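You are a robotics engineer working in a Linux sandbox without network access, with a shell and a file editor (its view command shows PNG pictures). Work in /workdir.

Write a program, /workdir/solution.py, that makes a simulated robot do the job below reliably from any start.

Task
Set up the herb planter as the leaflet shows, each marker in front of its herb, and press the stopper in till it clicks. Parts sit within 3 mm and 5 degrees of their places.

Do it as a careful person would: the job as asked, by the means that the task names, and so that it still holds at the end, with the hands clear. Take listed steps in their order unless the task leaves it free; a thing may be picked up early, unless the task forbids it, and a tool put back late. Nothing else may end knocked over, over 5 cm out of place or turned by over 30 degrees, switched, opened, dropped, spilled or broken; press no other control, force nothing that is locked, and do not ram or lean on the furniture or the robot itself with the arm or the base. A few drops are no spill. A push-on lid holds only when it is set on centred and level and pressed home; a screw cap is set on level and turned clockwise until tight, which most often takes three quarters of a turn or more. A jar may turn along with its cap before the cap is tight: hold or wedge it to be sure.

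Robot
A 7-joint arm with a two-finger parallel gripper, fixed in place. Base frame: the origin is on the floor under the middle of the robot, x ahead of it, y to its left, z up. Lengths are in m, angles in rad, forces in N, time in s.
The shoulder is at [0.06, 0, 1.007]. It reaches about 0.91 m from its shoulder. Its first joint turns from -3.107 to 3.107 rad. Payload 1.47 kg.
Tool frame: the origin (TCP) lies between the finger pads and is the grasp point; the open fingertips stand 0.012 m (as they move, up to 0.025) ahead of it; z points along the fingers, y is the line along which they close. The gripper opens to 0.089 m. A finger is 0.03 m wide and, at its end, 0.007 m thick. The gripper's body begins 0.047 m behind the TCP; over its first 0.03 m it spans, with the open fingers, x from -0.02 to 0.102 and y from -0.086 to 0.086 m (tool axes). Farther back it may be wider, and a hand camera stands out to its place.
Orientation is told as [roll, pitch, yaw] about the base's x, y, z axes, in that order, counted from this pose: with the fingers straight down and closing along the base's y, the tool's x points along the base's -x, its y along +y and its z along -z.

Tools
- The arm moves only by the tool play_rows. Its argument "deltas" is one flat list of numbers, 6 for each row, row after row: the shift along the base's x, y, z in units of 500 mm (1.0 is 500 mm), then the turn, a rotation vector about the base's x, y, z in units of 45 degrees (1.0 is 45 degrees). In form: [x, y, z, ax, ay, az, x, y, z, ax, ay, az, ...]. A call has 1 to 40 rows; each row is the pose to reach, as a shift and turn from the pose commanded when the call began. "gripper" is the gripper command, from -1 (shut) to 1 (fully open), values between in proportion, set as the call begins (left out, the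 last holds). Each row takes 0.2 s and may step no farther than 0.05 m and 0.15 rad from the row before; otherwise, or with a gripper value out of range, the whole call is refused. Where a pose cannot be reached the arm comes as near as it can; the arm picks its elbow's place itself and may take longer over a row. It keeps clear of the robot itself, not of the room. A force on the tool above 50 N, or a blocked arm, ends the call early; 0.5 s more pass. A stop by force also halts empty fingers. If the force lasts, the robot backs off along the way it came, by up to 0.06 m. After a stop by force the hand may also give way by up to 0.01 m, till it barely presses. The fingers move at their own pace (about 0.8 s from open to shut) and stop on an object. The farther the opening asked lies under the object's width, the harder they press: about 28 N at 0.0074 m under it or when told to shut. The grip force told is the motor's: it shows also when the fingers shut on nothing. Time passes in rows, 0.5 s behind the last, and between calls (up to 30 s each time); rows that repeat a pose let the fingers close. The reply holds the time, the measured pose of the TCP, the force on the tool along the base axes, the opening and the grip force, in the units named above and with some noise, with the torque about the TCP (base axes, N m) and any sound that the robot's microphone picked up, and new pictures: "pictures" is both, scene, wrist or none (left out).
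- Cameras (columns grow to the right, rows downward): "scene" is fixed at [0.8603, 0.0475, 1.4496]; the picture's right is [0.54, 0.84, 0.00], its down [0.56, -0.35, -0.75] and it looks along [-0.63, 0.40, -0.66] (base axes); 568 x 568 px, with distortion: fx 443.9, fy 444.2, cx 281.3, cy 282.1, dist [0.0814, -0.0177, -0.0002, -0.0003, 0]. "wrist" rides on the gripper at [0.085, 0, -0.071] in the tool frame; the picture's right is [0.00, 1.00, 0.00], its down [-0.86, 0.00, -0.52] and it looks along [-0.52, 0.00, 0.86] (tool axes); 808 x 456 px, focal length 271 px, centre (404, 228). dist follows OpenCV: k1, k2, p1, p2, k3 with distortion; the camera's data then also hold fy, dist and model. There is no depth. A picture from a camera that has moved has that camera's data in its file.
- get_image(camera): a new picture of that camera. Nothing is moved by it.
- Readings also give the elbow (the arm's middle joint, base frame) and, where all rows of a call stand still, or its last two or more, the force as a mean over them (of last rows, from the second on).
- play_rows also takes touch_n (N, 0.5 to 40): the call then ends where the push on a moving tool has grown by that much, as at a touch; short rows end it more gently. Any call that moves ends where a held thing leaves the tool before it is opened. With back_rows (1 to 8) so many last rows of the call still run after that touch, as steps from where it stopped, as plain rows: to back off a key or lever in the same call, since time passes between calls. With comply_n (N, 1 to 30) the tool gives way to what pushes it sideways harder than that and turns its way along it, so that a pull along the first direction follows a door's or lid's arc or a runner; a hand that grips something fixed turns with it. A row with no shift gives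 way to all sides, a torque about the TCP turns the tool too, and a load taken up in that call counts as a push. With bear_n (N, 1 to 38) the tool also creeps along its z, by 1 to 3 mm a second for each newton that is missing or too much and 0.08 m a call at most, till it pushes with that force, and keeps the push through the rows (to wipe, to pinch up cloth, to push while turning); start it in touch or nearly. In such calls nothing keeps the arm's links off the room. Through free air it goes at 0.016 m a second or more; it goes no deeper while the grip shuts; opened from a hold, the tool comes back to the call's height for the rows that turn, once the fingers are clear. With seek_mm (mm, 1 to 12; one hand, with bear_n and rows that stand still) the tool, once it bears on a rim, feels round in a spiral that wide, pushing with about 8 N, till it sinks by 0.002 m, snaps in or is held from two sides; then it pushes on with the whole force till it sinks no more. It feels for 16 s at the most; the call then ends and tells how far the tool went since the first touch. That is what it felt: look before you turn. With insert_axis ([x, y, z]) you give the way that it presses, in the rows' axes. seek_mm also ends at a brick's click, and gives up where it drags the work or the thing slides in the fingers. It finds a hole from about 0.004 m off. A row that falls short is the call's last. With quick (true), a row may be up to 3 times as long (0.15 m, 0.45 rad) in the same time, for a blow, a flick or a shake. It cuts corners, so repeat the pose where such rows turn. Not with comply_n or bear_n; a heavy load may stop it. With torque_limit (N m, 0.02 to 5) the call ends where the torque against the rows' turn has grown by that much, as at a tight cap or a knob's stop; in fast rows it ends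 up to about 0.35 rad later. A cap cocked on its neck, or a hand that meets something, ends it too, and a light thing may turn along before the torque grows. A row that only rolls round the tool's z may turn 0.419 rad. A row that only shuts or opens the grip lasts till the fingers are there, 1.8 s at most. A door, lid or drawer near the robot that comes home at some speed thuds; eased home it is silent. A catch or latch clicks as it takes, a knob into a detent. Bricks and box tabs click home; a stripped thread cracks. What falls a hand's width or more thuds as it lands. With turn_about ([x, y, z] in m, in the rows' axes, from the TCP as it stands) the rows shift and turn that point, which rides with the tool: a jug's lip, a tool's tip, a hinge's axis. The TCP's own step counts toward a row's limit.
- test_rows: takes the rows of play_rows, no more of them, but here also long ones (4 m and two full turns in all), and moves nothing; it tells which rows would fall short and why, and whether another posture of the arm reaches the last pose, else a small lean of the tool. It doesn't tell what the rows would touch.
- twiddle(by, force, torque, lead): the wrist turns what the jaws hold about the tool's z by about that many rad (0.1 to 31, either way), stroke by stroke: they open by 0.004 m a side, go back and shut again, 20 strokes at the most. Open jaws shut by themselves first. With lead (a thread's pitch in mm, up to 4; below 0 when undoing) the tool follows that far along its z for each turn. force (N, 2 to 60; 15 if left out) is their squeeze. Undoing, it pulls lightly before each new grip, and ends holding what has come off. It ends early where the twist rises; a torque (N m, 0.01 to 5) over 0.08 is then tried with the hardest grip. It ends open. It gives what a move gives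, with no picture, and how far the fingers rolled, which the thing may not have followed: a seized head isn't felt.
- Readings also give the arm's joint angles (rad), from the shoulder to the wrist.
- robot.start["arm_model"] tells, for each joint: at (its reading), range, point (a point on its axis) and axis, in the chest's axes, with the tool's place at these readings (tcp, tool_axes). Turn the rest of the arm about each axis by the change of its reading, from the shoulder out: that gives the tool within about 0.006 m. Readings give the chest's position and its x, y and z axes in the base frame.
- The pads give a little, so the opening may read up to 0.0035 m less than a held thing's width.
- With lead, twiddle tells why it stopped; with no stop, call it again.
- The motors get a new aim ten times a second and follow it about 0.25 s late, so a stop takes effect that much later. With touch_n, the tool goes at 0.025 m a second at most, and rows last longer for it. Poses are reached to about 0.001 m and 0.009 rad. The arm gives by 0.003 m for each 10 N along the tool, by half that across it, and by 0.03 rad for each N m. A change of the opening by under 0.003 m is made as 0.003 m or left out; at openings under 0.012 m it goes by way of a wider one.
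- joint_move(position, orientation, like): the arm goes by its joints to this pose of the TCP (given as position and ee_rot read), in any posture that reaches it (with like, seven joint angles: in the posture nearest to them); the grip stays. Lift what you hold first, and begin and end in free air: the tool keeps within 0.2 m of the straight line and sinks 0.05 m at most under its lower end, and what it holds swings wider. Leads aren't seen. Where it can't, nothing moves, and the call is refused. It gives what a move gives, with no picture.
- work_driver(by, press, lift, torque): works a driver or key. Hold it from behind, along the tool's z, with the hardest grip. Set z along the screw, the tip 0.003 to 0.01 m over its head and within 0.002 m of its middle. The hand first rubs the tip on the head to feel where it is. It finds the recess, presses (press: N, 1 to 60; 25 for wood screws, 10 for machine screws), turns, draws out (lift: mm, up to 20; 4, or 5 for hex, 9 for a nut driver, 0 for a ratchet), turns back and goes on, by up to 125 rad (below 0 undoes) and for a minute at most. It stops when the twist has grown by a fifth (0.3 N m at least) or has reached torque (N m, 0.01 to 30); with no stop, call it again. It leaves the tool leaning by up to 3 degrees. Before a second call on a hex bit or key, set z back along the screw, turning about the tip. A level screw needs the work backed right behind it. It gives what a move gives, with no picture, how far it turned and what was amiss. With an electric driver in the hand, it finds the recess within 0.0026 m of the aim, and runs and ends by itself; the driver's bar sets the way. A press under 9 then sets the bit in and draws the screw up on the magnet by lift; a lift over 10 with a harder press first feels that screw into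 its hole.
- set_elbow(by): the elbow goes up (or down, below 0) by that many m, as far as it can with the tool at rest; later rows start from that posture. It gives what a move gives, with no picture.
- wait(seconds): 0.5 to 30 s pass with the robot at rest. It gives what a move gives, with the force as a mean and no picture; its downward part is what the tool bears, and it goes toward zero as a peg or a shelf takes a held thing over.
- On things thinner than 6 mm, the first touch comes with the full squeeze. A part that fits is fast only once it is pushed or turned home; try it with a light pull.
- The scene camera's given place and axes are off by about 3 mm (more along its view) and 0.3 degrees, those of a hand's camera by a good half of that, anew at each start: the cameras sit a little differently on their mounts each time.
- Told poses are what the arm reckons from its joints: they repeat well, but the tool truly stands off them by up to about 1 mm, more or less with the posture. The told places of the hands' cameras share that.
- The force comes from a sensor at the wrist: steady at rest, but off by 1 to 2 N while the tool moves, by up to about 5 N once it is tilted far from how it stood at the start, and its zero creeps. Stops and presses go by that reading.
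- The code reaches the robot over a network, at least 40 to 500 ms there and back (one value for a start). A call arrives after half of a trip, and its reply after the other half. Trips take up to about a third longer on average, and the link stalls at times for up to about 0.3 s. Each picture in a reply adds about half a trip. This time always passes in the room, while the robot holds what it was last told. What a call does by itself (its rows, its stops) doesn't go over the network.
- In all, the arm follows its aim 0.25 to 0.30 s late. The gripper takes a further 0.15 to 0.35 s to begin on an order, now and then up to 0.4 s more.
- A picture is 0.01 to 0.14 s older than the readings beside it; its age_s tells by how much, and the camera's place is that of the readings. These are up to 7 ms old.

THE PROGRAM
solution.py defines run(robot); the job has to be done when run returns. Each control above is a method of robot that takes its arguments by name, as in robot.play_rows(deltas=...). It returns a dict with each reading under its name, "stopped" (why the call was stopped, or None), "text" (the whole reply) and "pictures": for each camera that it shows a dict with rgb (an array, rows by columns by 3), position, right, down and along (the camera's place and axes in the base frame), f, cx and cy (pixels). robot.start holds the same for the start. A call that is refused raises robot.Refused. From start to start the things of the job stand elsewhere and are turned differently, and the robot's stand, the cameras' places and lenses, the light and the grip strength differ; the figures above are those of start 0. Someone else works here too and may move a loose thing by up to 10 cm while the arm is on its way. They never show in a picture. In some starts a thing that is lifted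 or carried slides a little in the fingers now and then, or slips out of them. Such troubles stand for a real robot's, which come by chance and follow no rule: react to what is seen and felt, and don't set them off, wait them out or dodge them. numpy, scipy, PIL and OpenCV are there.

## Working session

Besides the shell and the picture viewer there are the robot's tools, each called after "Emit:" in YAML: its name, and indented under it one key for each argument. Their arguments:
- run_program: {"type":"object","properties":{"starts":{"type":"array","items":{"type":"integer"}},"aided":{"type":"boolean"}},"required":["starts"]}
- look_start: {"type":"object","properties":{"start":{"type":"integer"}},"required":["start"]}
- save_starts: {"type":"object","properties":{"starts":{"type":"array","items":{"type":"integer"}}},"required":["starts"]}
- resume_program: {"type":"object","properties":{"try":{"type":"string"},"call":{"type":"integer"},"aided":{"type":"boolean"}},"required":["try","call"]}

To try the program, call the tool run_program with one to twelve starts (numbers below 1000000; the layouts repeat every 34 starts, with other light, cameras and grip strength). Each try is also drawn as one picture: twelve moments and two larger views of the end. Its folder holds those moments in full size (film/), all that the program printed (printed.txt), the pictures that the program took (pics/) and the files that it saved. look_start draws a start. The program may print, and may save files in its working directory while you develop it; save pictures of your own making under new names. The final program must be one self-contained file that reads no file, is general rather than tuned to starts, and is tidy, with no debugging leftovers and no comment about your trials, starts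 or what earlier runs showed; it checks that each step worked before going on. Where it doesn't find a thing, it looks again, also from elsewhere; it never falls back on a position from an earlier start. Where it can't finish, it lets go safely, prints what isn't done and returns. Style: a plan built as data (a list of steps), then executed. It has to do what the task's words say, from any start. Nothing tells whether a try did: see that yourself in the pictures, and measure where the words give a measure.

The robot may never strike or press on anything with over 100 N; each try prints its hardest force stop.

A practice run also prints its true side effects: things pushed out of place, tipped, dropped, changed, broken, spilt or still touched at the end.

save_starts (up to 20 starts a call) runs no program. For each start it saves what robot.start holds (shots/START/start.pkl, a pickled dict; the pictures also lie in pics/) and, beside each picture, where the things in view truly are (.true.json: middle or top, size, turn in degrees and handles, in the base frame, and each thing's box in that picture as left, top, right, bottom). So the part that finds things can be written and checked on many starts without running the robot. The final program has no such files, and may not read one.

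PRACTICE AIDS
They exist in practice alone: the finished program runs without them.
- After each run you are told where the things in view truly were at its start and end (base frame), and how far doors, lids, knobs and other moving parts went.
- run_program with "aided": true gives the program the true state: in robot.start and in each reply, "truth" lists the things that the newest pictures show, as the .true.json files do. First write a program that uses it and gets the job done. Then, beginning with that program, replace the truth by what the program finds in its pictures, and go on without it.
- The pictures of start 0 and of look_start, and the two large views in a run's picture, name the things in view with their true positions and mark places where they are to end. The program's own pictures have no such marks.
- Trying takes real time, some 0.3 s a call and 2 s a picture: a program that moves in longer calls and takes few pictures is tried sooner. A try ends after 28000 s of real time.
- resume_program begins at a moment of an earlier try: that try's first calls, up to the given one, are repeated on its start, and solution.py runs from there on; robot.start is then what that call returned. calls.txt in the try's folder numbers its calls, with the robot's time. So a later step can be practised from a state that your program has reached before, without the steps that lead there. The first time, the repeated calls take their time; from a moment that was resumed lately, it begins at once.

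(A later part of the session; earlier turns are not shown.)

```bash
cd /workdir && cat dev/mk.sh && wc -l src/*.py && cat src/z_debug.py
```

```text
#!/bin/bash
# usage: mk.sh [dbg|drop|inject] [python line]
cd /workdir; cat src/[a-y]_*.py > dev/core.py; cp dev/core.py solution.py
if [ -n "$1" ]; then cat src/z_debug.py >> solution.py; fi
if [ "$1" = drop ]; then cat src/z_drop.py >> solution.py; fi
if [ "$1" = inject ]; then cat src/z_inject.py >> solution.py; fi
if [ -n "$2" ]; then echo "$2" >> solution.py; fi
   162 src/a_head.py
   169 src/b_models.py
   387 src/c_vision.py
   282 src/d_arm.py
    87 src/e_plan.py
   747 src/f_job.py
   123 src/z_debug.py
    32 src/z_drop.py
    24 src/z_inject.py
  2013 total


# ---- debugging
import time as _time, pickle as _pickle, traceback as _tb
np.set_printoptions(precision=1, suppress=True, linewidth=220)
_LOUD = False
_LOG = open('log.txt', 'w')
_S = {'calls': 0, 'pics': 0, 'truth': {}, 't': 0, 'job': None}
_TN = {'float': 'water level float', 'deck': 'planter deck', 'rosemary seedling': 'rosemary seedling', 'basil seedling': 'purple basil seedling',
       'thyme seedling': 'golden thyme seedling', 'stopper': 'filler stopper', 'planter': 'green herb planter'}
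def _log(*a, loud=False):
    a = [x.split('; the commanded')[0] if isinstance(x, str) else x for x in a]
    print('[c%d p%d t%.0f]' % (_S['calls'], _S['pics'], _S['t']), *a, file=_LOG, flush=True)
    if loud: print('[c%d p%d]' % (_S['calls'], _S['pics']), *a)
def _p(T): return None if T is None else '%s h%.1f l%.1f' % (T[:3, 3] * 1000, np.degrees(heading_of(T)), np.degrees(min(lean_of(T), np.pi - lean_of(T))))
def _e(T): return None if T is None else '%s r%s' % (T[:3, 3] * 1000, np.degrees(turn_of(T)))
def _name(m):
    for k, s in STEPS.items():
        if s.model is m: return k
    return 'planter' if m is PLANTER else 'leaflet'
def _true(name, near):
    n = 'planting cup' if name.endswith('cup') else _TN.get(name, name)
    c = [t for t in _S['truth'] if t['name'] == n]
    if not c: return ''
    t = min(c, key=lambda t: norm(np.array(t['centre']) - near[:3, 3]))
    h = t['size'][2] / 2
    return 'TRUE d%s yaw %s tilt %s' % ((np.array(t['centre']) - apply(near, (0, 0, h))) * 1000, t['yaw'], t['tilt'])
def _wrap(cls, name, fn):
    old = getattr(cls, name) if cls else globals()[name]
    new = lambda *a, **k: fn(old, *a, **k)
    setattr(cls, name, new) if cls else globals().__setitem__(name, new)
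def _take(old, self, r):
    _S['j'] = np.round(r['joint angles'], 2).tolist(), r['elbow'][2]
    if 'time' in r: _S['t'] = r['time']
    if r is not self.robot.start: _S['calls'] += 1
    if _S['calls'] > _S.get('cap', 560): raise SystemExit('too many calls')
    if r.get('pictures'):
        _S['pics'] += 1
        _S['truth'] = r.get('truth') or {}
    old(self, r)
    if r.get('pictures') and _S['job'] is not None:
        j = _S['job']
        _pickle.dump(dict(tool=self.tool, opening=self.opening, mount=j.mount, tint=j.tint, planter=j.planter, leaflet=j.leaflet, loose=dict(j.loose), fitted=dict(j.fitted),
                          load=j.load and j.load.name, held=j.held, truth=r.get('truth'), cams={k: {a: b for a, b in v.items() if a != 'rgb'} for k, v in r['pictures'].items()}), _ST); _ST.flush()
    if r.get('truth'):
        _watch(self, r['truth'])
    if r['stopped'] or 'heard' in r['text']:
        _log('   stop:', r['stopped'], [l for l in r['text'].split('\n') if 'heard' in l], 'F', r['force'], 'w', r['gripper_width'], _p(self.tool))
    return r
_LAST = {}
def _watch(arm, truth):
    j = _S['job']
    load = j and j.load and ('planting cup' if j.load.name.endswith('cup') else _TN.get(j.load.name, j.load.name))
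    if not load: _LAST.pop('hand', None)
    cand = [t for t in truth if t['name'] == load]
    if cand:
        if 'hand' not in _LAST: _LAST['hand'] = dict(held=j.held, w=arm.opening, d=None)
        H = _LAST['hand']; exp = apply(arm.tool @ H['held'], (0, 0, cand[0]['size'][2] / 2))
        t = min(cand, key=lambda t: norm(t['centre'] - exp)); d = (t['centre'] - exp) * 1000
        if H['d'] is None: H['d'], H['tilt'] = d, t['tilt']
        if arm.opening < H['w'] + 0.003 and (norm(d - H['d']) > 2.2 or abs(t['tilt'] - H['tilt']) > 1):
            _log('   truly slid', load, (d - H['d']) @ yawed(heading_of(arm.tool))[:3, :3], 'tilt', t['tilt'], 'w', arm.opening, loud=_LOUD); H['d'], H['tilt'] = d, t['tilt']
    for t in truth:
        c = np.array(t['centre'])
        if t['name'] == load or (j and j.load is None and norm(c - arm.tool[:3, 3]) < 0.07): _LAST.pop(t['name'], None)
        elif t['name'] != 'planting cup':
            if t['name'] in _LAST and norm(c - _LAST[t['name']]) > 0.004: _log('   truly moved', t['name'], (c - _LAST[t['name']]) * 1000, 'tilt', t['tilt'], 'yaw', t['yaw'], loud=_LOUD)
            _LAST[t['name']] = c
_ST = open('states.pkl', 'wb')
_wrap(Arm, 'take', _take)
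def _fit(old, views, model, start, freedom=LEVEL, *a, **k):
    f = old(views, model, start, freedom, *a, **k)
    if _tb.extract_stack()[-3].name != 'recognise' or len(a) or 'reaches' in k or f.quality > 0.6: _log('      fit', _name(model), len(views), 'q%.2f n%d' % (f.quality, f.points), _p(f.pose), 'd', _e(inverse(start) @ f.pose), _true(_name(model), f.pose))
    return f
_wrap(None, 'fit', _fit)
def _search(old, views, model, *a, **k):
    t = _time.time(); r = old(views, model, *a, **k)
    _log('      search', _name(model), len(views), ['%.2f %s' % (s, _p(T)) for s, T in r], '%.1fs' % (_time.time() - t))
    return r
_wrap(None, 'search', _search)
def _ident(old, views, model, *a):
    global _log
    t = _time.time(); keep = _log; _log = lambda *a, **k: None
    try: f = old(views, model, *a)
    finally: _log = keep
    _log('    identify', _name(model), len(views), a[0] * 1000, f and 'q%.2f n%d %s %s' % (f.quality, f.points, _p(f.pose), _true(_name(model), f.pose)), '%.0fs' % (_time.time() - t))
    return f
_wrap(None, 'identify', _ident)
def _show(fmt):
    def fn(old, self, *a, **k):
        t = _time.time(); r = old(self, *a, **k); _log('  ', old.__name__, fmt(self, r, *a, **k), '%.1fs' % (_time.time() - t)); return r
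    return fn
_wrap(Bench, 'calibrate', _show(lambda s, r: (_e(s.mount), turn_of(s.mount) * 1000)))
_wrap(Bench, 'travel', _show(lambda s, r, g: (_p(g), _S['j'])))
_wrap(Bench, 'orient_planter', _show(lambda s, r: _p(s.planter)))
_wrap(Arm, 'lower', _show(lambda s, r, d, f, *a: ('%.1f' % (d * 1000), f, _p(s.tool), r['force'])))
_wrap(Arm, 'set_opening', _show(lambda s, r, o: (o, s.opening)))
_wrap(Planner, 'choose_grasp', _show(lambda s, r, st, d: (st.name, None) if not r else (st.name, getattr(d, 'func', d).__name__, r[0], round(r[2], 3), _p(r[3] @ inverse(r[1])), np.round(polar(r[3] @ inverse(r[1])), 2).tolist(), _e(inverse(r[1])))))
_wrap(Assembler, 'line_up', _show(lambda s, r, *a: _e(s.misfit(r))))
_wrap(Planner, 'best_shift', _show(lambda s, r, *a: r * 1000))
_wrap(Bench, 'inspect', _show(lambda s, r, st, v: (st.name, r, len(v), _e(inverse(pose(st.seat) @ yawed(heading_of(s.fitted[st.name]))) @ s.fitted[st.name]))))
_wrap(Bench, 'pick_out', _show(lambda s, r, st, *a: (st.name, r, _p(s.loose.get(st.name)))))
_wrap(Planner, 'bare_places', _show(lambda s, r, st: [np.round(p * 1000).tolist() for p in r]))
_wrap(Assembler, 'press', _show(lambda s, r, st: s.arm.clicked))
_wrap(Arm, 'push', _show(lambda s, r, f: (f, s.clicked, _p(s.tool))))
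_wrap(Arm, 'unwind', _show(lambda s, r, T: (_S['j'], _p(s.tool))))
def _track(old, self, view):
    h = self.held; r = old(self, view)
    if h is not self.held: _log('   SLID', self.load.name, _e(inverse(h) @ self.held), loud=_LOUD)
    return r
_wrap(Assembler, 'track_load', _track)
def _do(old, self, step):
    _log('== ', step.name); return old(self, step)
_wrap(Assembler, 'complete', _do)
def _rev(old, self):
    _log('==  review'); return old(self)
_wrap(Assembler, 'review', _rev)
def _init(old, self, robot):
    old(self, robot); _S['job'] = self
_wrap(Bench, '__init__', _init)
def _tr(self, *a):
    Exception.__init__(self, *a); _log('TROUBLE', *a, [f.name for f in _tb.extract_stack()[-12:-1] if f.name[0] not in '_<' and f.name != 'fn'][-3:], loud=_LOUD)
Trouble.__init__ = _tr
```

```bash
cd /workdir && cat src/e_plan.py src/f_job.py | head -700
```

```text
# ---------------------------------------------------------------- the plan

CROSSWISE = (-np.pi / 2, np.pi / 2)
TILTS = (*np.radians(range(-60, 61, 6)), *CROSSWISE)
SMALL_TILTS = tuple(np.radians(range(-18, 19, 6)))


@dataclass
class Grip:
    """Where the pads take a part, in the part's frame."""
    width: float                 # of the part between the pads
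    low: float                   # the pads may touch it between these heights
    high: float
    at: tuple = (0, 0)
    turn: float = 0.0            # 0: the fingers close along the part's y
    breadth: float = 0.0         # of the faces that the pads touch
    cost: float = 0.0
    flipped: bool = False        # the hand comes from the part's underside, and heights count downwards
    tilts: tuple = TILTS

    def holds(self):
        """Costs and poses of the part in the tool frame, with the tool leaning about the line that it closes along.

        A part that lies on its side needs a strong lean, and pads that reach only a little past its middle.
        """
        frame, tip = pose((*self.at, 0), (0, 0, self.turn)) @ pitched(np.pi * self.flipped), fingertip(self.width)
        face = box(self.breadth + 1e-6, 1e-6, self.low, self.high).at(frame).surface(0.001)
        for tilt in self.tilts:
            sin, cos = abs(np.sin(tilt)), np.cos(tilt)
            shifts = [(0, 0)]
            if 0.3 < sin < 0.8:
                shifts += [(-0.009, 0), (-0.009, -0.009 * sin / cos)]
            if sin > 0.45:
                shifts += [(0.012 * sin + 0.015 * cos - past, deeper) for past in (0.012, 0.006, 0.002)
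                           for deeper in (0, 0.006, 0.010)]
            for aside, deeper in shifts:
                pads = pose((np.sign(tilt) * aside, 0, self.low - deeper + 0.012 * cos + 0.015 * sin), (0, tilt, 0))
                held = inverse(frame @ pads @ DOWN @ pose((0, 0, 0.012 - tip)))
                x, _, z = apply(held, face).T
                covered = face[(np.abs(x) < 0.0145) & (z < tip - 0.0005), 2]
                if len(covered) and np.ptp(covered) > 0.0055:
                    yield self.cost + 2.5 * abs(tilt) + 100 * (abs(aside) + max(deeper, 0)) + 0.5 * bool(aside), held


@dataclass
class Step:
    """A part and its seat, in the planter's frame: x towards the filler, y towards the deck's tab."""
    name: str
    model: Model
    seat: tuple
    depth: float                 # how far the part goes into its hole
    play: float                  # its room to each side in there
    grips: list
    rest: float = 0.0            # its height over the table as it comes
    hover: float = 0.0           # the height over the seat where it is lined up, if that is well above its hole
    host: str = None             # the earlier part that has its hole, if that part has play itself
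    snaps: bool = False


HERBS = [('rosemary', 'dark leaves', 'blue'), ('basil', 'purple leaves', 'purple'), ('thyme', 'golden leaves', 'yellow')]
DECK_GRIPS = [grip for turn in (0, np.pi) for grip in (
    Grip(0.008, 0.016, 0.034, TAB, turn),
    Grip(0.0326, 0.004, 0.013, (0.010, 0.012), turn + np.pi / 2, cost=8, tilts=(0,)))]       # through two of its holes
FLOAT_GRIPS = [Grip(0.006, 0.064, 0.088)]
CUP_GRIPS = [Grip(0.055, 0.040, 0.052), Grip(0.046, -0.024, -0.004, flipped=True)]
SEEDLING_GRIPS = [Grip(0.036, 0.042, 0.058), Grip(0.036, 0.049, 0.058, cost=1.5)]
MARKER_GRIPS = [Grip(0.040, 0.018, 0.036, turn=np.pi / 2, breadth=0.006), Grip(0.007, 0.018, 0.036, cost=1.0),
                Grip(0.007, 0.022, 0.036, cost=1.5), Grip(0.007, 0.025, 0.036, cost=2.0),
                Grip(0.040, -0.023, -0.014, turn=np.pi / 2, breadth=0.006, flipped=True)]
NECK_GRIPS = [Grip(0.034, 0.012, 0.024), Grip(0.034, -0.023, -0.010, flipped=True)]
STOPPER_GRIPS = [Grip(0.032, 0.008, 0.017), Grip(0.032, -0.017, -0.006, flipped=True)]

PLAN = [
    Step('float', FLOAT, (*FLOAT_HOLE, 0.0045), 0.013, 0.0012, FLOAT_GRIPS),
    Step('deck', DECK, (0, 0, 0.058), 0.007, 0.0016, DECK_GRIPS, hover=0.033),
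    *[Step(f'{herb} cup', CUP, (*hole, 0.031), 0.040, 0.002, CUP_GRIPS)
      for (herb, _, _), hole in zip(HERBS, CUP_HOLES)],
    *[Step(f'{herb} seedling', seedling(leaves), (*hole, 0.035), 0.048, 0.0024, SEEDLING_GRIPS)
      for (herb, leaves, _), hole in zip(HERBS, CUP_HOLES)],
    *[Step(f'{herb} marker', marker(colour), (*slot, 0.057), 0.014, 0.0008, MARKER_GRIPS, rest=0.004)
      for (herb, _, colour), slot in zip(HERBS, MARKER_SLOTS)],
    Step('filler neck', NECK, (*FILLER_HOLE, 0.061), 0.010, 0.0009, NECK_GRIPS),
    Step('stopper', STOPPER, (*FILLER_HOLE, 0.080), 0.006, 0.0009, STOPPER_GRIPS, host='filler neck', snaps=True),
]
STEPS = {step.name: step for step in PLAN}


# ---------------------------------------------------------------- looking around

CLEAR_Z = TABLE_Z + 0.117        # above the tallest loose part
CARRY_Z = TABLE_Z + 0.045        # for the underside of a load
DECK_Z = TABLE_Z + 0.071
DECK_FIT = (0.01, 0.01, 0.0005, 0.002, 0.002, 0.1)
MOUNT_ERROR = (0.002, 0.002, 0.004, 0.005, 0.005, 0.005)
SURVEY = np.radians([(34, 90), (10, 90), (-14, 90), (14, -90), (-10, -90), (-34, -90)])      # bearings and twists


def survey_poses(bearing, radius=0.52):
    return [from_polar(radius, bearing + offset, TABLE_Z + 0.32, twist) for offset, twist in SURVEY]


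def levelled(T, height):
    return pose((*T[:2, 3], height), (0, 0, heading_of(T)))


def resting(model, tilt, support):
    """A pose of the part, tipped by this angle, on a surface at this height."""
    attitude = pose(turn=(tilt, 0, 0))
    return raised(attitude, support - extent(placed(model.solids, attitude))[0])


class Bench:
    """What is known of the things on the table, and the ways to learn more."""

    def __init__(self, robot):
        self.arm = Arm(robot)
        self.mount = np.eye(4)
        self.tint = table_tint(robot.start['pictures']['wrist']['rgb'])
        self.planter = None
        self.leaflet = None
        self.loose = {}          # name: pose
        self.lost = {}           # name: the place where it was last known to be
        self.homes = {}          # name: a marker's pose in the holder that it came in
        self.overview = []       # the views of the first survey
        self.vacated = []        # the solids of the parts, as they stood before they were taken
        self.fitted = {}         # name: pose in the planter's frame
        self.load = None         # the step whose part is in the fingers
        self.held = None         # that part's pose in the tool frame

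    def solids(self, without=()):
        """Everything that stands in the way, but for the named things."""
        solids = ROBOT_SOLIDS + [HOLDER.at(T) for T in self.homes.values()]
        poses = dict(self.loose)
        if self.leaflet is not None:
            solids += placed(LEAFLET.solids, self.leaflet)
        if self.planter is not None:
            poses.update({name: self.planter @ T for name, T in self.fitted.items()})
            solids += [] if 'planter' in without else placed(PLANTER.solids, self.planter)
        for name in sorted(poses.keys() - set(without)):
            solids += placed(STEPS[name].model.solids, poses[name])
        return solids

    def load_solids(self, tool):
        return placed(self.load.model.solids, tool @ self.held) if self.load else []

    def moving_points(self):
        """Points on the hand and on what it holds, in the tool frame."""
        return np.vstack([hand_points(round(self.arm.opening, 3))]
                         + [solid.surface(0.012) for solid in self.load_solids(np.eye(4))])

    def travel(self, goal):
        """Goes to a pose: briskly over the tops of the parts when empty, slowly and low with a load."""
        self.arm.straighten(elbow=not self.load)
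        all_known = len(self.loose) + len(self.fitted) == len(PLAN) - 1
        low = bool(self.load) and all_known and max(lean_of(T @ DOWN) for T in (self.arm.tool, goal)) < 0.6
        legs = self.arm.route(goal, self.moving_points(), self.solids(), CARRY_Z if low else CLEAR_Z, low)
        self.arm.follow(legs, 0.5 if self.load else 1.0)

    def view_of(self, picture):
        tool = camera_pose(picture) @ inverse(CAMERA)
        view = View(picture, self.tint, placed(finger_solids(self.arm.opening), tool))
        view.camera = view.told @ self.mount
        return view

    def picture(self):
        return self.arm.hold(pictures='wrist')['pictures']['wrist']

    def look(self):
        return self.view_of(self.picture())

    def aside(self, point):
        """How far along the table a point lies from the planter.  Beyond the parts there may be a wall."""
        return abs(apply(yawed(-polar(self.planter)[1]), point - (*SHOULDER, 0))[1])

    def look_at(self, points, height, without=(), tried=()):
        """Takes a picture from where these points show best, and from elsewhere than the views already tried."""
        points = points[::1 + len(points) // 60]
        solids, body, now = self.solids(), self.moving_points(), polar(self.arm.tool)
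        lean = now[4:] if self.load else (0, 0, 0)
        screens = finger_solids(self.arm.opening) + self.load_solids(np.eye(4))
        others = [solid for solid in self.solids(without) if solid.distance(points).min() < 0.15]
        limit, choices = max(self.aside(points.mean(0)), 0.33), []
        for place in grid(points.mean(0), 0.13, 0.065):
            radius, bearing = polar(pose(place))[:2]
            for twist in np.radians(range(-120, 121, 30)):
                tool = from_polar(np.clip(radius, 0.30, 0.64), bearing, TABLE_Z + height, twist, *lean)
                eye = (tool @ CAMERA)[:3, 3]
                if max(self.aside(eye), self.aside(tool[:3, 3])) > limit + 0.01:
                    continue
                cost = norm(eye - points).mean() + 0.02 * abs(twist - now[3])
                cost += sum(np.exp(-norm(eye - view.eye) / 0.08) for view in tried)
                choices.append((cost - in_sight(tool, points, placed(screens, tool) + others), tool))
        for _, tool in sorted(choices, key=by_score):
            if gaps(apply(tool, body), solids).min() > 0.02 and self.arm.chain.strain(tool) < 1:
                self.travel(tool)
                return self.look()
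        raise Trouble('there is no place to look from')

    def look_around(self, centre, radius, height, count):
        """Views of a stretch of the table from several sides."""
        views = []
        for _ in range(count):
            views.append(self.look_at(grid(centre, radius, radius / 3), height, tried=views))
        return views

    def sweep(self, poses):
        """Views of the whole table from these poses."""
        pictures = []
        for tool in poses:
            self.travel(tool)
            pictures.append(self.picture())
        self.tint = np.median([table_tint(picture['rgb']) for picture in pictures], 0)
        return [self.view_of(picture) for picture in pictures]

    def spot(self, views, model, centre, radius, rest=0.0):
        """The rough pose of an upright thing that looks like this model and is not yet known, or None."""
        matches = search(views, model, pose((0, 0, TABLE_Z + rest)), centre, radius, 1, self.solids())
        return next((T for score, T in matches if score > model.likeness), None)

    def note(self, step, T):
        self.loose[step.name] = T
        if step.rest and lean_of(T) < 0.1 and abs(T[2, 3] - TABLE_Z - step.rest) < 0.002:
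            self.homes[step.name] = T

    def survey(self):
        """Looks over the whole table, and notes where everything stands."""
        views = [View(picture, table_tint(picture['rgb'])) for picture in self.arm.robot.start['pictures'].values()]
        glimpse = self.spot(views, PLANTER, (0.3, 0.1), 0.8)
        bearing = polar(self.arm.tool if glimpse is None else glimpse)[1]
        self.arm.unwind(survey_poses(bearing)[0])
        for radius in (0.52, 0.42):
            self.take_stock(self.sweep(survey_poses(bearing, radius)))
            if self.leaflet is not None and len(self.loose) == len(PLAN):
                return
            bearing = bearing if self.planter is None else polar(self.planter)[1]
        if self.planter is None:
            raise Trouble('the planter is nowhere to be seen')

    def take_stock(self, views):
        """Adds the things that these views show to those already known."""
        self.overview += views
        if self.planter is None:
            self.planter = self.spot(views, PLANTER, (0.3, 0.1), 0.8)
        if self.planter is None:
            return
        centre = self.planter[:3, 3]
        if self.leaflet is None:
            radius, bearing = polar(self.planter)[:2]
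            T = self.spot(views, LEAFLET, from_polar(radius + 0.22, bearing, TABLE_Z, 0)[:3, 3], 0.28)
            if T is not None:
                self.leaflet = fit(views, LEAFLET, T, (0.03, 0.03, 0, 0, 0, 0.1), reaches=(12, 8, 5, 3)).pose
        for step in PLAN:
            T = None if step.name in self.loose else self.spot(views, step.model, centre, 0.7, step.rest)
            if T is not None:
                self.note(step, T)

    def calibrate(self):
        """Finds how the camera truly sits on the hand, by viewing the deck from all sides."""
        self.find(STEPS['deck'])
        radius, bearing = polar(self.loose['deck'])[:2]
        views = []
        for twist in np.array((2.3, 0.8, -0.8, -2.3)) * np.sign(polar(self.arm.tool)[3]):
            self.travel(from_polar(np.clip(radius, 0.34, 0.55), bearing, TABLE_Z + 0.19, twist) @ pose((0.025, 0, 0)))
            views.append(self.look())
        seen = recognise(views[-1:], DECK, self.loose['deck'], 0.13, freedom=(0.01, 0.01, 0.003, 0.005, 0.005, 0.1))
        if not seen:
            self.lose('deck')
            raise Trouble('the deck is not where it was')
        self.loose['deck'] = levelled(seen.pose, TABLE_Z)
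        seen = fit(views, DECK, self.loose['deck'], (0.01, 0.01, 0, 0.001, 0.001, 0.1),
                   reaches=(9, 6, 4, 2.5, 2, 2), mount=MOUNT_ERROR)
        if seen.quality < 0.85:
            raise Trouble('the views of the deck do not agree')
        self.mount = self.mount @ seen.mount
        self.loose['deck'] = levelled(seen.pose, TABLE_Z)

    def lose(self, name):
        self.lost[name] = self.loose.pop(name)[:3, 3]

    def find(self, step):
        """Makes sure that a part's place is known, looking farther and farther afield."""
        if step.name in self.loose:
            return
        centre = np.array([*self.lost.get(step.name, self.planter[:3, 3])[:2], TABLE_Z + 0.03])
        bearing = polar(self.planter)[1]
        if step.name in self.lost and self.pick_out(step, self.look_around(centre, 0.13, 0.22, 3), centre, 0.22):
            return
        for radius in (0.52, 0.40):
            if self.pick_out(step, self.sweep(survey_poses(bearing, radius)), centre, 0.8):
                return
        raise Trouble(f'the {step.name} is nowhere to be seen')
< truncated lines 294-422 >
...np.array([T[:3, 1] @ tool[:3, 1] for T in self.failed if apart(T, tool) < 0.05])
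                rough.append((cost + (alike ** 8 * (3 + alike)).sum(), part, tool))
        best = NO_WAY
        for cost, part, tool in sorted(rough, key=by_score):
            if cost < best[0]:
                lifted = raised(tool, max(CLEAR_Z - part[2, 3], 0.02))
                strain = max(self.arm.chain.strain(T, solids) for T in (tool, lifted))
                best = min(best, (cost + strain, part), key=by_score)
        return best

    def best_pick(self, step, held, opening):
        """The part where it is, spun as suits the hand."""
        part = self.loose[step.name]
        watched = apply(part, step.model.outline[::8, :3]) + 0.003 * UP
        return self.best_of(step, [(0, part @ spin) for spin in spins(step.model)], held, opening, watched)

    def seat_of(self, step):
        """A part's seat in the planter's frame."""
        return pose((*self.fitted[step.host][:2, 3], step.seat[2]) if step.host else step.seat)

    def best_entry(self, step, held, width, seat, watched):
        """The part just above a seat in a hole, spun as suits the hand."""
        short = short_by(step, held, width)
        choices = [(0, raised(seat, short + 0.002) @ spin) for spin in spins(step.model) if short < step.depth - 0.003]
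        return self.best_of(step, choices, held, width + LET_GO, watched)

    def best_seat(self, step, held, width):
        watched = apply(self.planter, DECK.outline[::5, :3] + (0, 0, 0.060))
        return self.best_entry(step, held, width, self.planter @ self.seat_of(step), watched)

    def bare_places(self, step):
        """A few places within easy reach where the table is bare enough for this part."""
        bearing, ranked = polar(self.planter)[1], []
        for radius in (0.36, 0.42, 0.48, 0.54):
            for offset in np.linspace(-1, 1, 17):
                place = from_polar(radius, bearing + offset, TABLE_Z, 0)[:3, 3]
                disc = grid(place, min(step.model.size, 0.07) + 0.03, 0.01)
                bare = np.any([np.all(view.shows(disc, 'table'), 0) for view in self.overview]
                              + [solid.distance(disc) < 0.02 for solid in self.vacated], 0).mean()
                room = gaps(place[None] + 0.02 * UP, self.solids([step.name]), 0.2).min()
                if bare > 0.9 and room > 0.04:
                    ranked.append((10 * bare + 8 * room - 4 * abs(radius - 0.48), pose(place)))
        return np.reshape([T[:3, 3] for _, T in distinct(ranked, 0.1)[:3]], (-1, 3))

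    def best_stand(self, step, held, width, places):
        """The part upright: on one of these places or, if it cannot stand, in its holder."""
        if step.name in self.homes:
            return self.best_entry(step, held, width, self.homes[step.name], self.homes[step.name][None, :3, 3])
        choices = [(0, pose(place, turn * UP)) for place in places for turn in np.arange(12) * np.pi / 6]
        return self.best_of(step, [] if step.rest else choices, held, width + LET_GO, places)

    def best_bed(self, step, held, width, places):
        """The part lying across the arm's line on one of these places, with room for the hand beyond its top."""
        choices, solids = [], self.solids([step.name])
        for place, turn in product(places, (-0.4, 0, np.pi, np.pi + 0.4) if step.model is not DECK else ()):
            T = pose(place, (polar(pose(place))[1] + turn) * UP) @ resting(step.model, np.pi / 2, 0)
            room = gaps(apply(T, [(0, 0, 0.08), (0, 0.03, 0.13)]), solids, 0.07).min()
            choices += [(600 * gap - 100 * (room - 0.07), raised(T, gap) @ spin)
                        for spin in spins(step.model) for gap in (0, 0.005)]
        return self.best_of(step, choices, held, width + LET_GO, places)

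    def stops(self, step):
        """The ways to put a part down for another grip, the better one first."""
        places = self.bare_places(step)
        for way in (self.best_stand, self.best_bed):
            yield partial(way, places=places)

    def best_touch(self, step, point, tilts=SMALL_TILTS):
        """The tool's pose with the tips of its shut fingers on this point of a part."""
        best = NO_WAY
        for tilt in tilts:
            tips = inverse(pitched(tilt) @ DOWN @ pose((0.015 * np.sign(tilt), 0, -fingertip(0))))
            choices = [(5 * abs(tilt), pose(point, turn * UP)) for turn in np.arange(24) * np.pi / 12]
            cost, T = self.best_of(step, choices, tips, 0, point[None])
            best = (cost, T @ inverse(tips)) if cost < best[0] else best
        if best is NO_WAY:
            raise Trouble(f'the {step.name} cannot be reached')
        return best[1]

    def best_shift(self, step, points, lengths):
        """The level shift of these points of a part and of the hand that gains the part most room."""
        solids, middle = self.solids([step.name]), apply(self.loose[step.name], step.model.anchor) + 0.02 * UP
        top, allowed = box(0.25, 0.10, 0, 0.2).at(self.planter), min(gaps(points, solids).min(), 0.002) - 0.001

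        def crowding(shift):
            way = np.vstack([points + share * shift for share in (0.25, 0.5, 0.75, 1)])
            off_the_deck = top.distance(middle) < 0 < top.distance(middle + shift)
            if off_the_deck or gaps(way, solids).min() < allowed:
                return np.inf
            return (np.maximum(0.1 - gaps(middle[None] + shift, solids, 0.1), 0) ** 3).sum()

        return min([np.zeros(3)] + [way * length for way in spokes(16) for length in lengths], key=crowding)

    def choose_grasp(self, step, destination):
        """The width, hold, opening and pose of the part that suit both the taking and the destination, or None."""
        best = NO_WAY
        holds = [(cost + blindness(step.model, held, grip.width), grip, held)
                 for grip in step.grips for cost, held in grip.holds()]
        for cost, grip, held in sorted(holds, key=by_score):
            putting = None
            for spare, extra in SPARES:
                if cost + extra + (putting or 0) < best[0]:
                    taking, part = self.best_pick(step, held, grip.width + spare)
                    if cost + extra + taking < best[0]:
                        putting = destination(step, held, grip.width)[0] if putting is None else putting
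                        best = min(best, (cost + extra + taking + putting, (grip.width, held, grip.width + spare, part)),
                                   key=by_score)
        return best[1]


# ---------------------------------------------------------------- handling the parts

GRIPPED = (0.002, 0.002, 0.0003, 0.002, 0.002, 0.03)
STEADY = (0.0001, 0.0001, 0.0001, 0.001, 0.001, 0.001)
SLID = (0.0001, 0.0001, 0.004, 0.001, 0.001, 0.001)
SWUNG = (0.001, 0.0002, 0.004, 0.003, 0.12, 0.003)
SLIDES = (0, 0.003, 0.006, 0.010, 0.014, 0.019, 0.025)
FEELERS = [np.zeros(3), np.zeros(3), *(0.001 * spokes(4)), *(0.002 * spokes(6))]     # aims around a hole, in turn


class Assembler(Planner):
    """Carries out the steps of the plan."""

    def __init__(self, robot):
        super().__init__(robot)
        self.width = 0.0         # the opening at which the load was gripped
        self.done = set()        # names of the steps that are done and checked

    def approach(self, step, held, part):
        """Lowers the open hand around a part, looking on the way.  None, if the part has been moved."""
        tips = apply(part @ inverse(held), hand_points(round(self.arm.opening, 3)))[:, 2].min()
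        above = extent(placed(step.model.solids, part))[1] + 0.012 - tips
        self.travel(raised(part @ inverse(held), max(CLEAR_Z - tips, above)))
        for height in (above, 0) if CLEAR_Z - tips > above + 0.012 else (0,):
            seen = recognise([self.look()], step.model, part, 0.13, self.solids([step.name]))
            if not seen:
                self.lose(step.name)
                return None
            self.note(step, seen.pose)
            if apart(seen.pose, part) > 0.012 or norm(turn_of(seen.pose @ inverse(part))) > 0.2:
                return None
            part = seen.pose
            grasp = part @ inverse(held)
            self.arm.move(raised(grasp, self.arm.tool[2, 3] - grasp[2, 3]))
            self.arm.lower(self.arm.tool[2, 3] - grasp[2, 3] - height, 4, 0.003)
            if self.arm.tool[2, 3] - grasp[2, 3] > height + 0.003:
                self.failed.append(grasp)
                raise Trouble(f'the hand met something on its way to the {step.name}')
        return part

    def pick(self, step):
        """Takes a part so that it can go straight into its seat or, failing that, so that it can be put down better."""
        for _ in range(5):
            self.find(step)
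            destinations = chain([self.best_seat], self.stops(step))
            grasp = next(filter(None, (self.choose_grasp(step, way) for way in destinations)), None)
            if grasp:
                width, held, opening, part = grasp
                self.arm.set_opening(opening)
                part = self.approach(step, held, part)
                if part is not None:
                    return self.grip(step, width, part)
            else:
                self.drag(step)
            self.back_off()
        raise Trouble(f'the {step.name} cannot be got hold of')

    def touch(self, tool, force):
        """Sets the tips of the shut fingers down at this pose."""
        self.arm.set_opening(0)
        self.travel(raised(tool, 0.04))
        self.arm.lower(0.045, force)

    def drag(self, step):
        """Drags a part that is hemmed in to where it has more room; one that may roll, only a little way."""
        part, model = self.loose[step.name], step.model
        rolls = not model.symmetry and lean_of(part) > 1
        outline = apply(part, model.outline[:, :3])
        try:
            if step.name in self.lost:       # else it has not yet been seen from close by
                tool = self.best_touch(step, np.r_[outline.mean(0)[:2], outline[:, 2].max()],
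                                       (0,) if rolls else SMALL_TILTS)
                points = np.vstack([apply(part, model.points), apply(tool, hand_points(0.0))])
                shift = self.best_shift(step, points, (0.014,) if rolls else (0.02, 0.04, 0.07))
                self.touch(tool, 3)
                self.arm.wipe(shift, 3)
        finally:
            self.lose(step.name)

    def grip(self, step, width, part):
        """Shuts the fingers on a part, measures how it sits in them and lifts it."""
        opening = self.arm.opening
        self.arm.set_opening(0)
        views, others = [self.look()], self.solids([step.name])
        seen = fit(views, step.model, part, GRIPPED, others=others)
        if seen.quality < 0.65:
            seen = recognise(views, step.model, part, 0.015, others) or seen
        if abs(self.arm.opening - width) > 0.004 or (seen.quality < 0.3 and seen.points >= FEW_POINTS):
            self.arm.set_opening(opening)
            self.failed.append(self.arm.tool)
            raise Trouble(f'the fingers missed the {step.name}')
        self.note(step, seen.pose)
        self.vacated += placed(step.model.solids, self.loose.pop(step.name))
        self.load, self.held, self.width = step, inverse(self.arm.tool) @ seen.pose, self.arm.opening
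        self.back_off()

    def emptied(self):
        return self.arm.opening < 0.55 * self.width

    def track_load(self, view):
        """Updates the held part's pose in the fingers, if the picture shows that it has slid."""
        if self.emptied():
            raise Trouble(f'the {self.load.name} slipped out')
        model, tool, others = self.load.model, self.arm.tool, self.solids()
        part = tool @ self.held
        pads = pose(apply(tool, (0, 0, fingertip(self.arm.opening) - 0.008)), (0, 0, heading_of(tool)))
        quality = fit([view], model, part, STEADY, pads, others, (2, 2)).quality
        for freedom, enough, gain in ((SLID, 0.85, 0.12), (SWUNG, 0.6, 0.2)):
            if quality < enough:
                best = max((fit([view], model, raised(part, -slide), freedom, pads, others)
                            for slide in SLIDES), key=lambda seen: seen.quality)
                if best.quality > max(quality + gain, 0.5):
                    self.held, quality = inverse(tool) @ best.pose, best.quality

    def watch_seat(self, step, spin):
        """Takes a picture with the part over its seat, updates where both of them are, and gives the seat's pose."""
        before, view = self.planter, self.look()
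        self.track_load(view)
        if 'deck' in self.fitted and (not self.track_planter(view) or apart(before, self.planter) > 0.01):
            self.failed.append(self.arm.tool)
            self.back_off()
            self.view_planter()
            raise Trouble('the planter is not where it was')
        if step.host:
            self.inspect(STEPS[step.host], [view])
        return self.planter @ self.seat_of(step) @ spin

    def watch_holder(self, step, spin):
        self.track_load(self.look())
        return self.homes[step.name] @ spin

    def misfit(self, seat):
        """The held part's pose, counted from this seat."""
        return inverse(seat) @ self.arm.tool @ self.held

    def line_up(self, step, watch, seat, offset):
        """Brings the held part to an offset from its seat, by what the pictures show; gives the seat's last pose."""
        points = step.model.outline[:, :3]
        for _ in range(4):
            self.arm.move(seat @ pose(offset) @ inverse(self.held), 0.5)
            seat = watch()
            errors = apply(self.misfit(seat), points) - points - offset
            if norm(errors[:, :2]).max() < max(0.55 * step.play, 0.0008):
                break
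        return seat

    def insert(self, step, watch):
        """Lowers the held part into its hole, feeling around if it stands on the rim; whether it went in."""
        hover, seat = max(step.depth + 0.004, step.hover), watch()
        for aim in FEELERS:
            seat = self.line_up(step, watch, seat, aim + hover * UP)
            short = short_by(step, self.held, self.arm.opening)
            self.arm.lower(self.misfit(seat)[2, 3] - short + 0.002, 5)
            height = self.misfit(seat)[2, 3]
            if height < short + (0.0035 if step.snaps else 0.0025):
                return True
            self.arm.rise(max(hover - height, 0.003))
        self.failed.append(self.arm.tool)
        self.back_off()
        return False

    def carry_over(self, goal):
        self.travel(raised(goal, CLEAR_Z - extent(placed(self.load.model.solids, goal))[0]) @ inverse(self.held))

    def place(self, step):
        """Puts the held part in its seat."""
        if 'deck' not in self.fitted:        # from close by, too little of the bare planter shows
            self.view_planter(0.19)
        goal = self.best_seat(step, self.held, self.arm.opening)[1]
```

```bash
cd /workdir && dev/mk.sh dbg && sed -n 205,340p src/f_job.py
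```

```text
                return
        raise Trouble(f'the {step.name} is nowhere to be seen')

    def pick_out(self, step, views, centre, radius):
        """Looks closely at the best matches for a part in these views; whether one of them is that part."""
        model, matches, fits = step.model, [], []
        for tilt in (0,) if model is DECK else (0, np.pi / 2):
            table = resting(model, tilt, TABLE_Z + (0 if tilt else step.rest))
            matches += search(views, model, table, centre, radius, 2, self.solids())
            matches += search(views, model, resting(model, tilt, DECK_Z), self.planter[:3, 3], 0.14, 1, self.solids())
        for score, T in distinct(matches)[:3]:
            if score > 0.25 * model.likeness and all(seen.quality < 0.65 for seen in fits):
                anchor = apply(T, model.anchor)
                close = self.look_around(anchor, max(model.size, 0.03), anchor[2] - TABLE_Z + 0.13, 3)
                fits += filter(None, [identify(close, model, anchor, self.solids())])
        if fits:
            T = max(fits, key=lambda seen: seen.quality).pose
            self.note(step, levelled(T, T[2, 3]) if lean_of(T) < 0.05 else T)
        return bool(fits)

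    def track_planter(self, view, radius=0.13):
        """Updates the planter's pose from a picture, by its deck once that is on; whether it was seen."""
        others = self.solids(['planter', 'deck']) + self.load_solids(self.arm.tool)
        if 'deck' in self.fitted:
            deck = self.fitted['deck']
            seen = recognise([view], DECK, levelled(self.planter, TABLE_Z) @ deck, radius, others, DECK_FIT)
        else:
            deck = np.eye(4)
            seen = recognise([view], PLANTER, self.planter, radius, others)
        if seen:
            self.planter = seen.pose @ inverse(deck)
        return seen is not None

    def view_planter(self, height=0.22):
        """Looks at the planter, from one place after another, until it is seen."""
        views = []
        for attempt in range(4):
            rim = PLANTER.outline[PLANTER.outline[:, 2] > 0.03, :3] + 0.008 * UP
            views.append(self.look_at(apply(self.planter, rim), height + 0.04 * attempt, tried=views))
            if self.track_planter(views[-1], 0.13 * (1 + attempt)):
                return views[-1]
        raise Trouble('the planter is nowhere to be seen')

    def orient_planter(self):
        """Finds out which end of the planter has the float's socket."""
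        views = []
        for _ in range(4):
            ends = [self.planter @ yawed(turn) for turn in (0, np.pi)]
            rims = np.vstack([apply(T, spokes(12) * 0.02 + (*FLOAT_HOLE, 0.02)) for T in ends])
            views.append(self.look_at(rims, 0.19, tried=views))
            view = views[-1] if self.track_planter(views[-1]) else self.view_planter()
            for turn in (0, np.pi):
                if (socket_contrast(view, self.planter @ yawed(turn)) or 0) > 0.16:
                    self.planter = self.planter @ yawed(turn)
                    return
        raise Trouble("the planter's socket is not to be seen")

    def inspect(self, step, views):
        """Whether these views show a part properly in its seat; notes how it truly sits."""
        seat = pose(step.seat) @ yawed(heading_of(self.fitted[step.name]))
        others = self.solids([step.name])
        seen = fit(views, step.model, self.planter @ seat, (step.play, step.play, 0.002, 0.02, 0.02, 0.03), others=others)
        found = inverse(self.planter) @ seen.pose
        error = inverse(seat) @ found
        if (seen.quality < 0.55 or seen.points < 10 or not has_colours(views, step.model, seen.pose, others)
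                or norm(error[:2, 3]) > step.play + 0.0015 or abs(error[2, 3]) > 0.0025 or lean_of(error) > 0.07):
            return False
        if step.model is not DECK:
            self.fitted[step.name] = found
        return True

    def confirm(self, step, views):
        """Whether a part is in its seat, by these views or by further ones."""
        views = list(views)
        top = step.model.edges[:, :3][step.model.edges[:, 2] + step.seat[2] > min(0.07, step.seat[2] + 0.015)]
        for _ in range(3):
            if views and self.inspect(step, views):
                return True
            points = apply(self.planter @ self.fitted[step.name], top)
            views.append(self.look_at(points, 0.17, [step.name], views))
            self.track_planter(views[-1])
        return self.inspect(step, views)


# ---------------------------------------------------------------- choosing how to hold a part

MAX_LEAN = np.radians(62)
SPARES = ((0.020, 0.0), (0.010, 1.0))    # by how much the fingers stand wider on their way down, and its cost
LET_GO = 0.009                           # by how much they open to let a part go
NO_WAY = (np.inf, None)


def spins(model):
    count = model.symmetry or 24
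    return [yawed(2 * np.pi * k / count) for k in range(count)]


def short_by(step, held, opening):
    """How far above its seat a part is when the fingertips come down beside its hole."""
    lowest = apply(inverse(held), [(x, 0, fingertip(opening)) for x in (-0.015, 0.015)])[:, 2].min()
    return max(step.depth - lowest, 0)


def blindness(model, held, opening):
    """A cost for a hold in which the camera sees few of the part's edges."""
    eye = CAMERA[:3, 3]
    count = unhidden(eye, facing_edges(eye, model, held)[0], finger_solids(opening), 0.0015).sum()
    return 3 * max(1 - count / (2 * FEW_POINTS), 0)


class Planner(Bench):
    """Weighs the ways to take a part and to put it down.  Each choice comes as (cost, pose of the part)."""

    def __init__(self, robot):
        super().__init__(robot)
        self.failed = []         # tool poses at which something went wrong

    def best_of(self, step, choices, held, opening, watched):
        """The choice that leaves the hand most room, suits the arm and lets the camera see the watched points."""
        solids, hand, rough = self.solids([step.name]), hand_points(round(opening, 3)), []
        for cost, part in choices:
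            tool = part @ inverse(held)
            lean = lean_of(tool @ DOWN)
            if lean > MAX_LEAN:
                continue
            points = apply(tool, hand)
            room = gaps(points, solids) if points[:, 2].min() > TABLE_Z + 0.001 else np.zeros(1)
            if room.min() > 0.0005:
                cost += 3 * (np.maximum(1 - room / 0.016, 0) ** 2).sum() + 2 * lean ** 4
                cost += 2 * (1 - in_sight(raised(tool, 0.04), watched, solids))
                alike = np.array([T[:3, 1] @ tool[:3, 1] for T in self.failed if apart(T, tool) < 0.05])
                rough.append((cost + (alike ** 8 * (3 + alike)).sum(), part, tool))
        best = NO_WAY
        for cost, part, tool in sorted(rough, key=by_score):
            if cost < best[0]:
                lifted = raised(tool, max(CLEAR_Z - part[2, 3], 0.02))
```

```bash
cd /workdir && sed -n 608,747p src/f_job.py; cat dev/ev.sh dev/step.sh
```

```text
    def place(self, step):
        """Puts the held part in its seat."""
        if 'deck' not in self.fitted:        # from close by, too little of the bare planter shows
            self.view_planter(0.19)
        goal = self.best_seat(step, self.held, self.arm.opening)[1]
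        if goal is not None:
            spin = yawed(heading_of(inverse(self.planter) @ goal))
            self.carry_over(goal)
        if goal is None or not self.insert(step, partial(self.watch_seat, step, spin)):
            self.set_down()
            raise Trouble(f'the {step.name} needs another grip')
        if step.snaps and short_by(step, self.held, self.arm.opening) == 0:
            self.arm.push(28)
        self.fitted[step.name] = self.seat_of(step) @ spin
        self.let_go()

    def press(self, step):
        """Presses a seated part home with the tips of the shut fingers."""
        top = apply(self.planter @ self.fitted[step.name], extent(step.model.solids)[1] * UP)
        self.touch(self.best_touch(step, top), 4)
        self.arm.push(36)
        self.back_off()

    def set_down(self):
        """Puts the held part on a bare place of the table, or back in its holder."""
        step = self.load
        goals = (way(step, self.held, self.arm.opening)[1] for way in self.stops(step))
        goal = next((T for T in goals if T is not None), None)
        if goal is None:
            raise Trouble(f'there is no place to put the {step.name} down')
        self.carry_over(goal)
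        upright = lean_of(goal) < 0.1
        if upright and step.rest:
            spin = yawed(heading_of(inverse(self.homes[step.name]) @ goal))
            if not self.insert(step, partial(self.watch_holder, step, spin)):
                raise Trouble(f'the {step.name} does not go into its holder')
            goal = self.homes[step.name]
        else:
            self.track_load(self.look())
            self.arm.move(raised(goal, 0.03) @ inverse(self.held), 0.5)
            self.arm.lower(0.038, 3)
        self.note(step, goal)
        self.let_go()
        if not upright:                      # it may roll or tip
            self.lose(step.name)

    def let_go(self):
        self.load = None
        self.arm.set_opening(self.arm.opening + LET_GO)
        self.back_off()

    def back_off(self):
        """Takes the hand, with what it holds, straight up and out from among the parts."""
        points = apply(self.arm.tool, self.moving_points())
        lift = Relief(self.solids(), 0.02).lift(points, 0.015, CARRY_Z if self.load else CLEAR_Z)
        if lift > 0.001:
            self.arm.rise(min(lift, 0.16))

    def recover(self):
        """Finds out whether the part is still held after a trouble, and gets the hand into free air."""
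        self.arm.hold(3)
        if self.load and self.emptied():
            step, part, self.load = self.load, self.arm.tool @ self.held, None
            self.lost[step.name] = part[:3, 3]
            seat = equivalent(step.model, self.planter @ self.seat_of(step), part)
            if norm((seat - part)[:2, 3]) < 0.02:
                self.fitted[step.name] = inverse(self.planter) @ seat
            self.arm.set_opening(self.width + LET_GO)
        self.back_off()
        self.arm.straighten()

    def complete(self, step):
        """Does what remains to be done of a step, and checks the result."""
        if step.name not in self.fitted:
            if not self.load:
                self.pick(step)
            self.arm.clicked = False
            self.place(step)
        view = self.look()
        if step.model is not DECK:
            self.track_planter(view)
        if not self.confirm(step, [view]):
            self.lost[step.name] = (self.planter @ self.fitted.pop(step.name))[:3, 3]
            raise Trouble(f'the {step.name} is not in its seat')
        if step.snaps and not self.arm.clicked:
            self.press(step)
            if not self.arm.clicked:
                raise Trouble(f'the {step.name} did not click')
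        self.failed.clear()
        self.done.add(step.name)

    def review(self):
        """Looks the finished planter over from two sides, and strikes off what is not in its seat."""
        views = [self.view_planter(0.19)]
        views.append(self.look_at(apply(self.planter, [step.seat[:2] + (0.09,) for step in PLAN]), 0.19, STEPS, views))
        for step in PLAN:
            if step.name in self.done and not step.model.hollow and not self.confirm(step, views):
                self.done.discard(step.name)

    def persist(self, action, *arguments, attempts=8):
        """Does something, recovering from troubles and trying again."""
        for attempt in range(attempts):
            try:
                if attempt:
                    self.recover()
                return action(*arguments)
            except Trouble:
                if attempt == attempts - 1:
                    raise

    def withdraw(self):
        """Puts down whatever is still held, and takes the hand well clear."""
        if self.load:
            try:
                self.persist(lambda: self.load and self.set_down(), attempts=2)
            except Trouble:
                self.arm.lower(0.3, 3, 0.003)
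                self.let_go()
        self.back_off()
        radius, bearing, height, twist = polar(self.arm.tool)[:4]
        self.travel(from_polar(np.clip(radius, 0.35, 0.5), bearing, max(height, TABLE_Z + 0.25), twist))


def run(robot):
    job = Assembler(robot)
    try:
        for stage in (job.survey, job.calibrate, job.orient_planter):
            job.persist(stage, attempts=4)
        for step in PLAN:
            job.persist(job.complete, step)
        job.persist(job.review, attempts=2)
    except Trouble as trouble:
        print('Gave up:', trouble)
    try:
        job.withdraw()
    except Trouble as trouble:
        print('The hand could not withdraw:', trouble)
    missing = [step.name for step in PLAN if step.name not in job.done]
    print('Not done: ' + ', '.join(missing) if missing else 'The herb planter is set up.')
#!/bin/bash
# events of runs
for d in /workdir/runs/$1*; do echo "## $(basename $d): $(tail -n 1 $d/printed.txt | cut -c1-150)"; grep -E "${2:-TROUBLE|DROPPED|FAILED|pick_out|truly moved}" $d/log.txt | grep -v "by the harness" | sed 's/ t[0-9]*\] */] /; s/ \+/ /g; s/stopped in row//' | cut -c1-${W:-170}; done
#!/bin/bash
# usage: step.sh run name [exclude]
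f=$(ls -d /workdir/runs/$1*|head -1)/log.txt
awk -v n="$2" '/== /{on=index($0,n)>0} on' $f | grep -v "${3:-zzzz}" | sed 's/the force on the tool changed by as much as was asked; the commanded pose now lies on the row.s line, as far as the tool came//; s/ t[0-9]*\] */] /; s/ \+/ /g; s/ l0.0 / /' | cut -c1-${W:-170}
```

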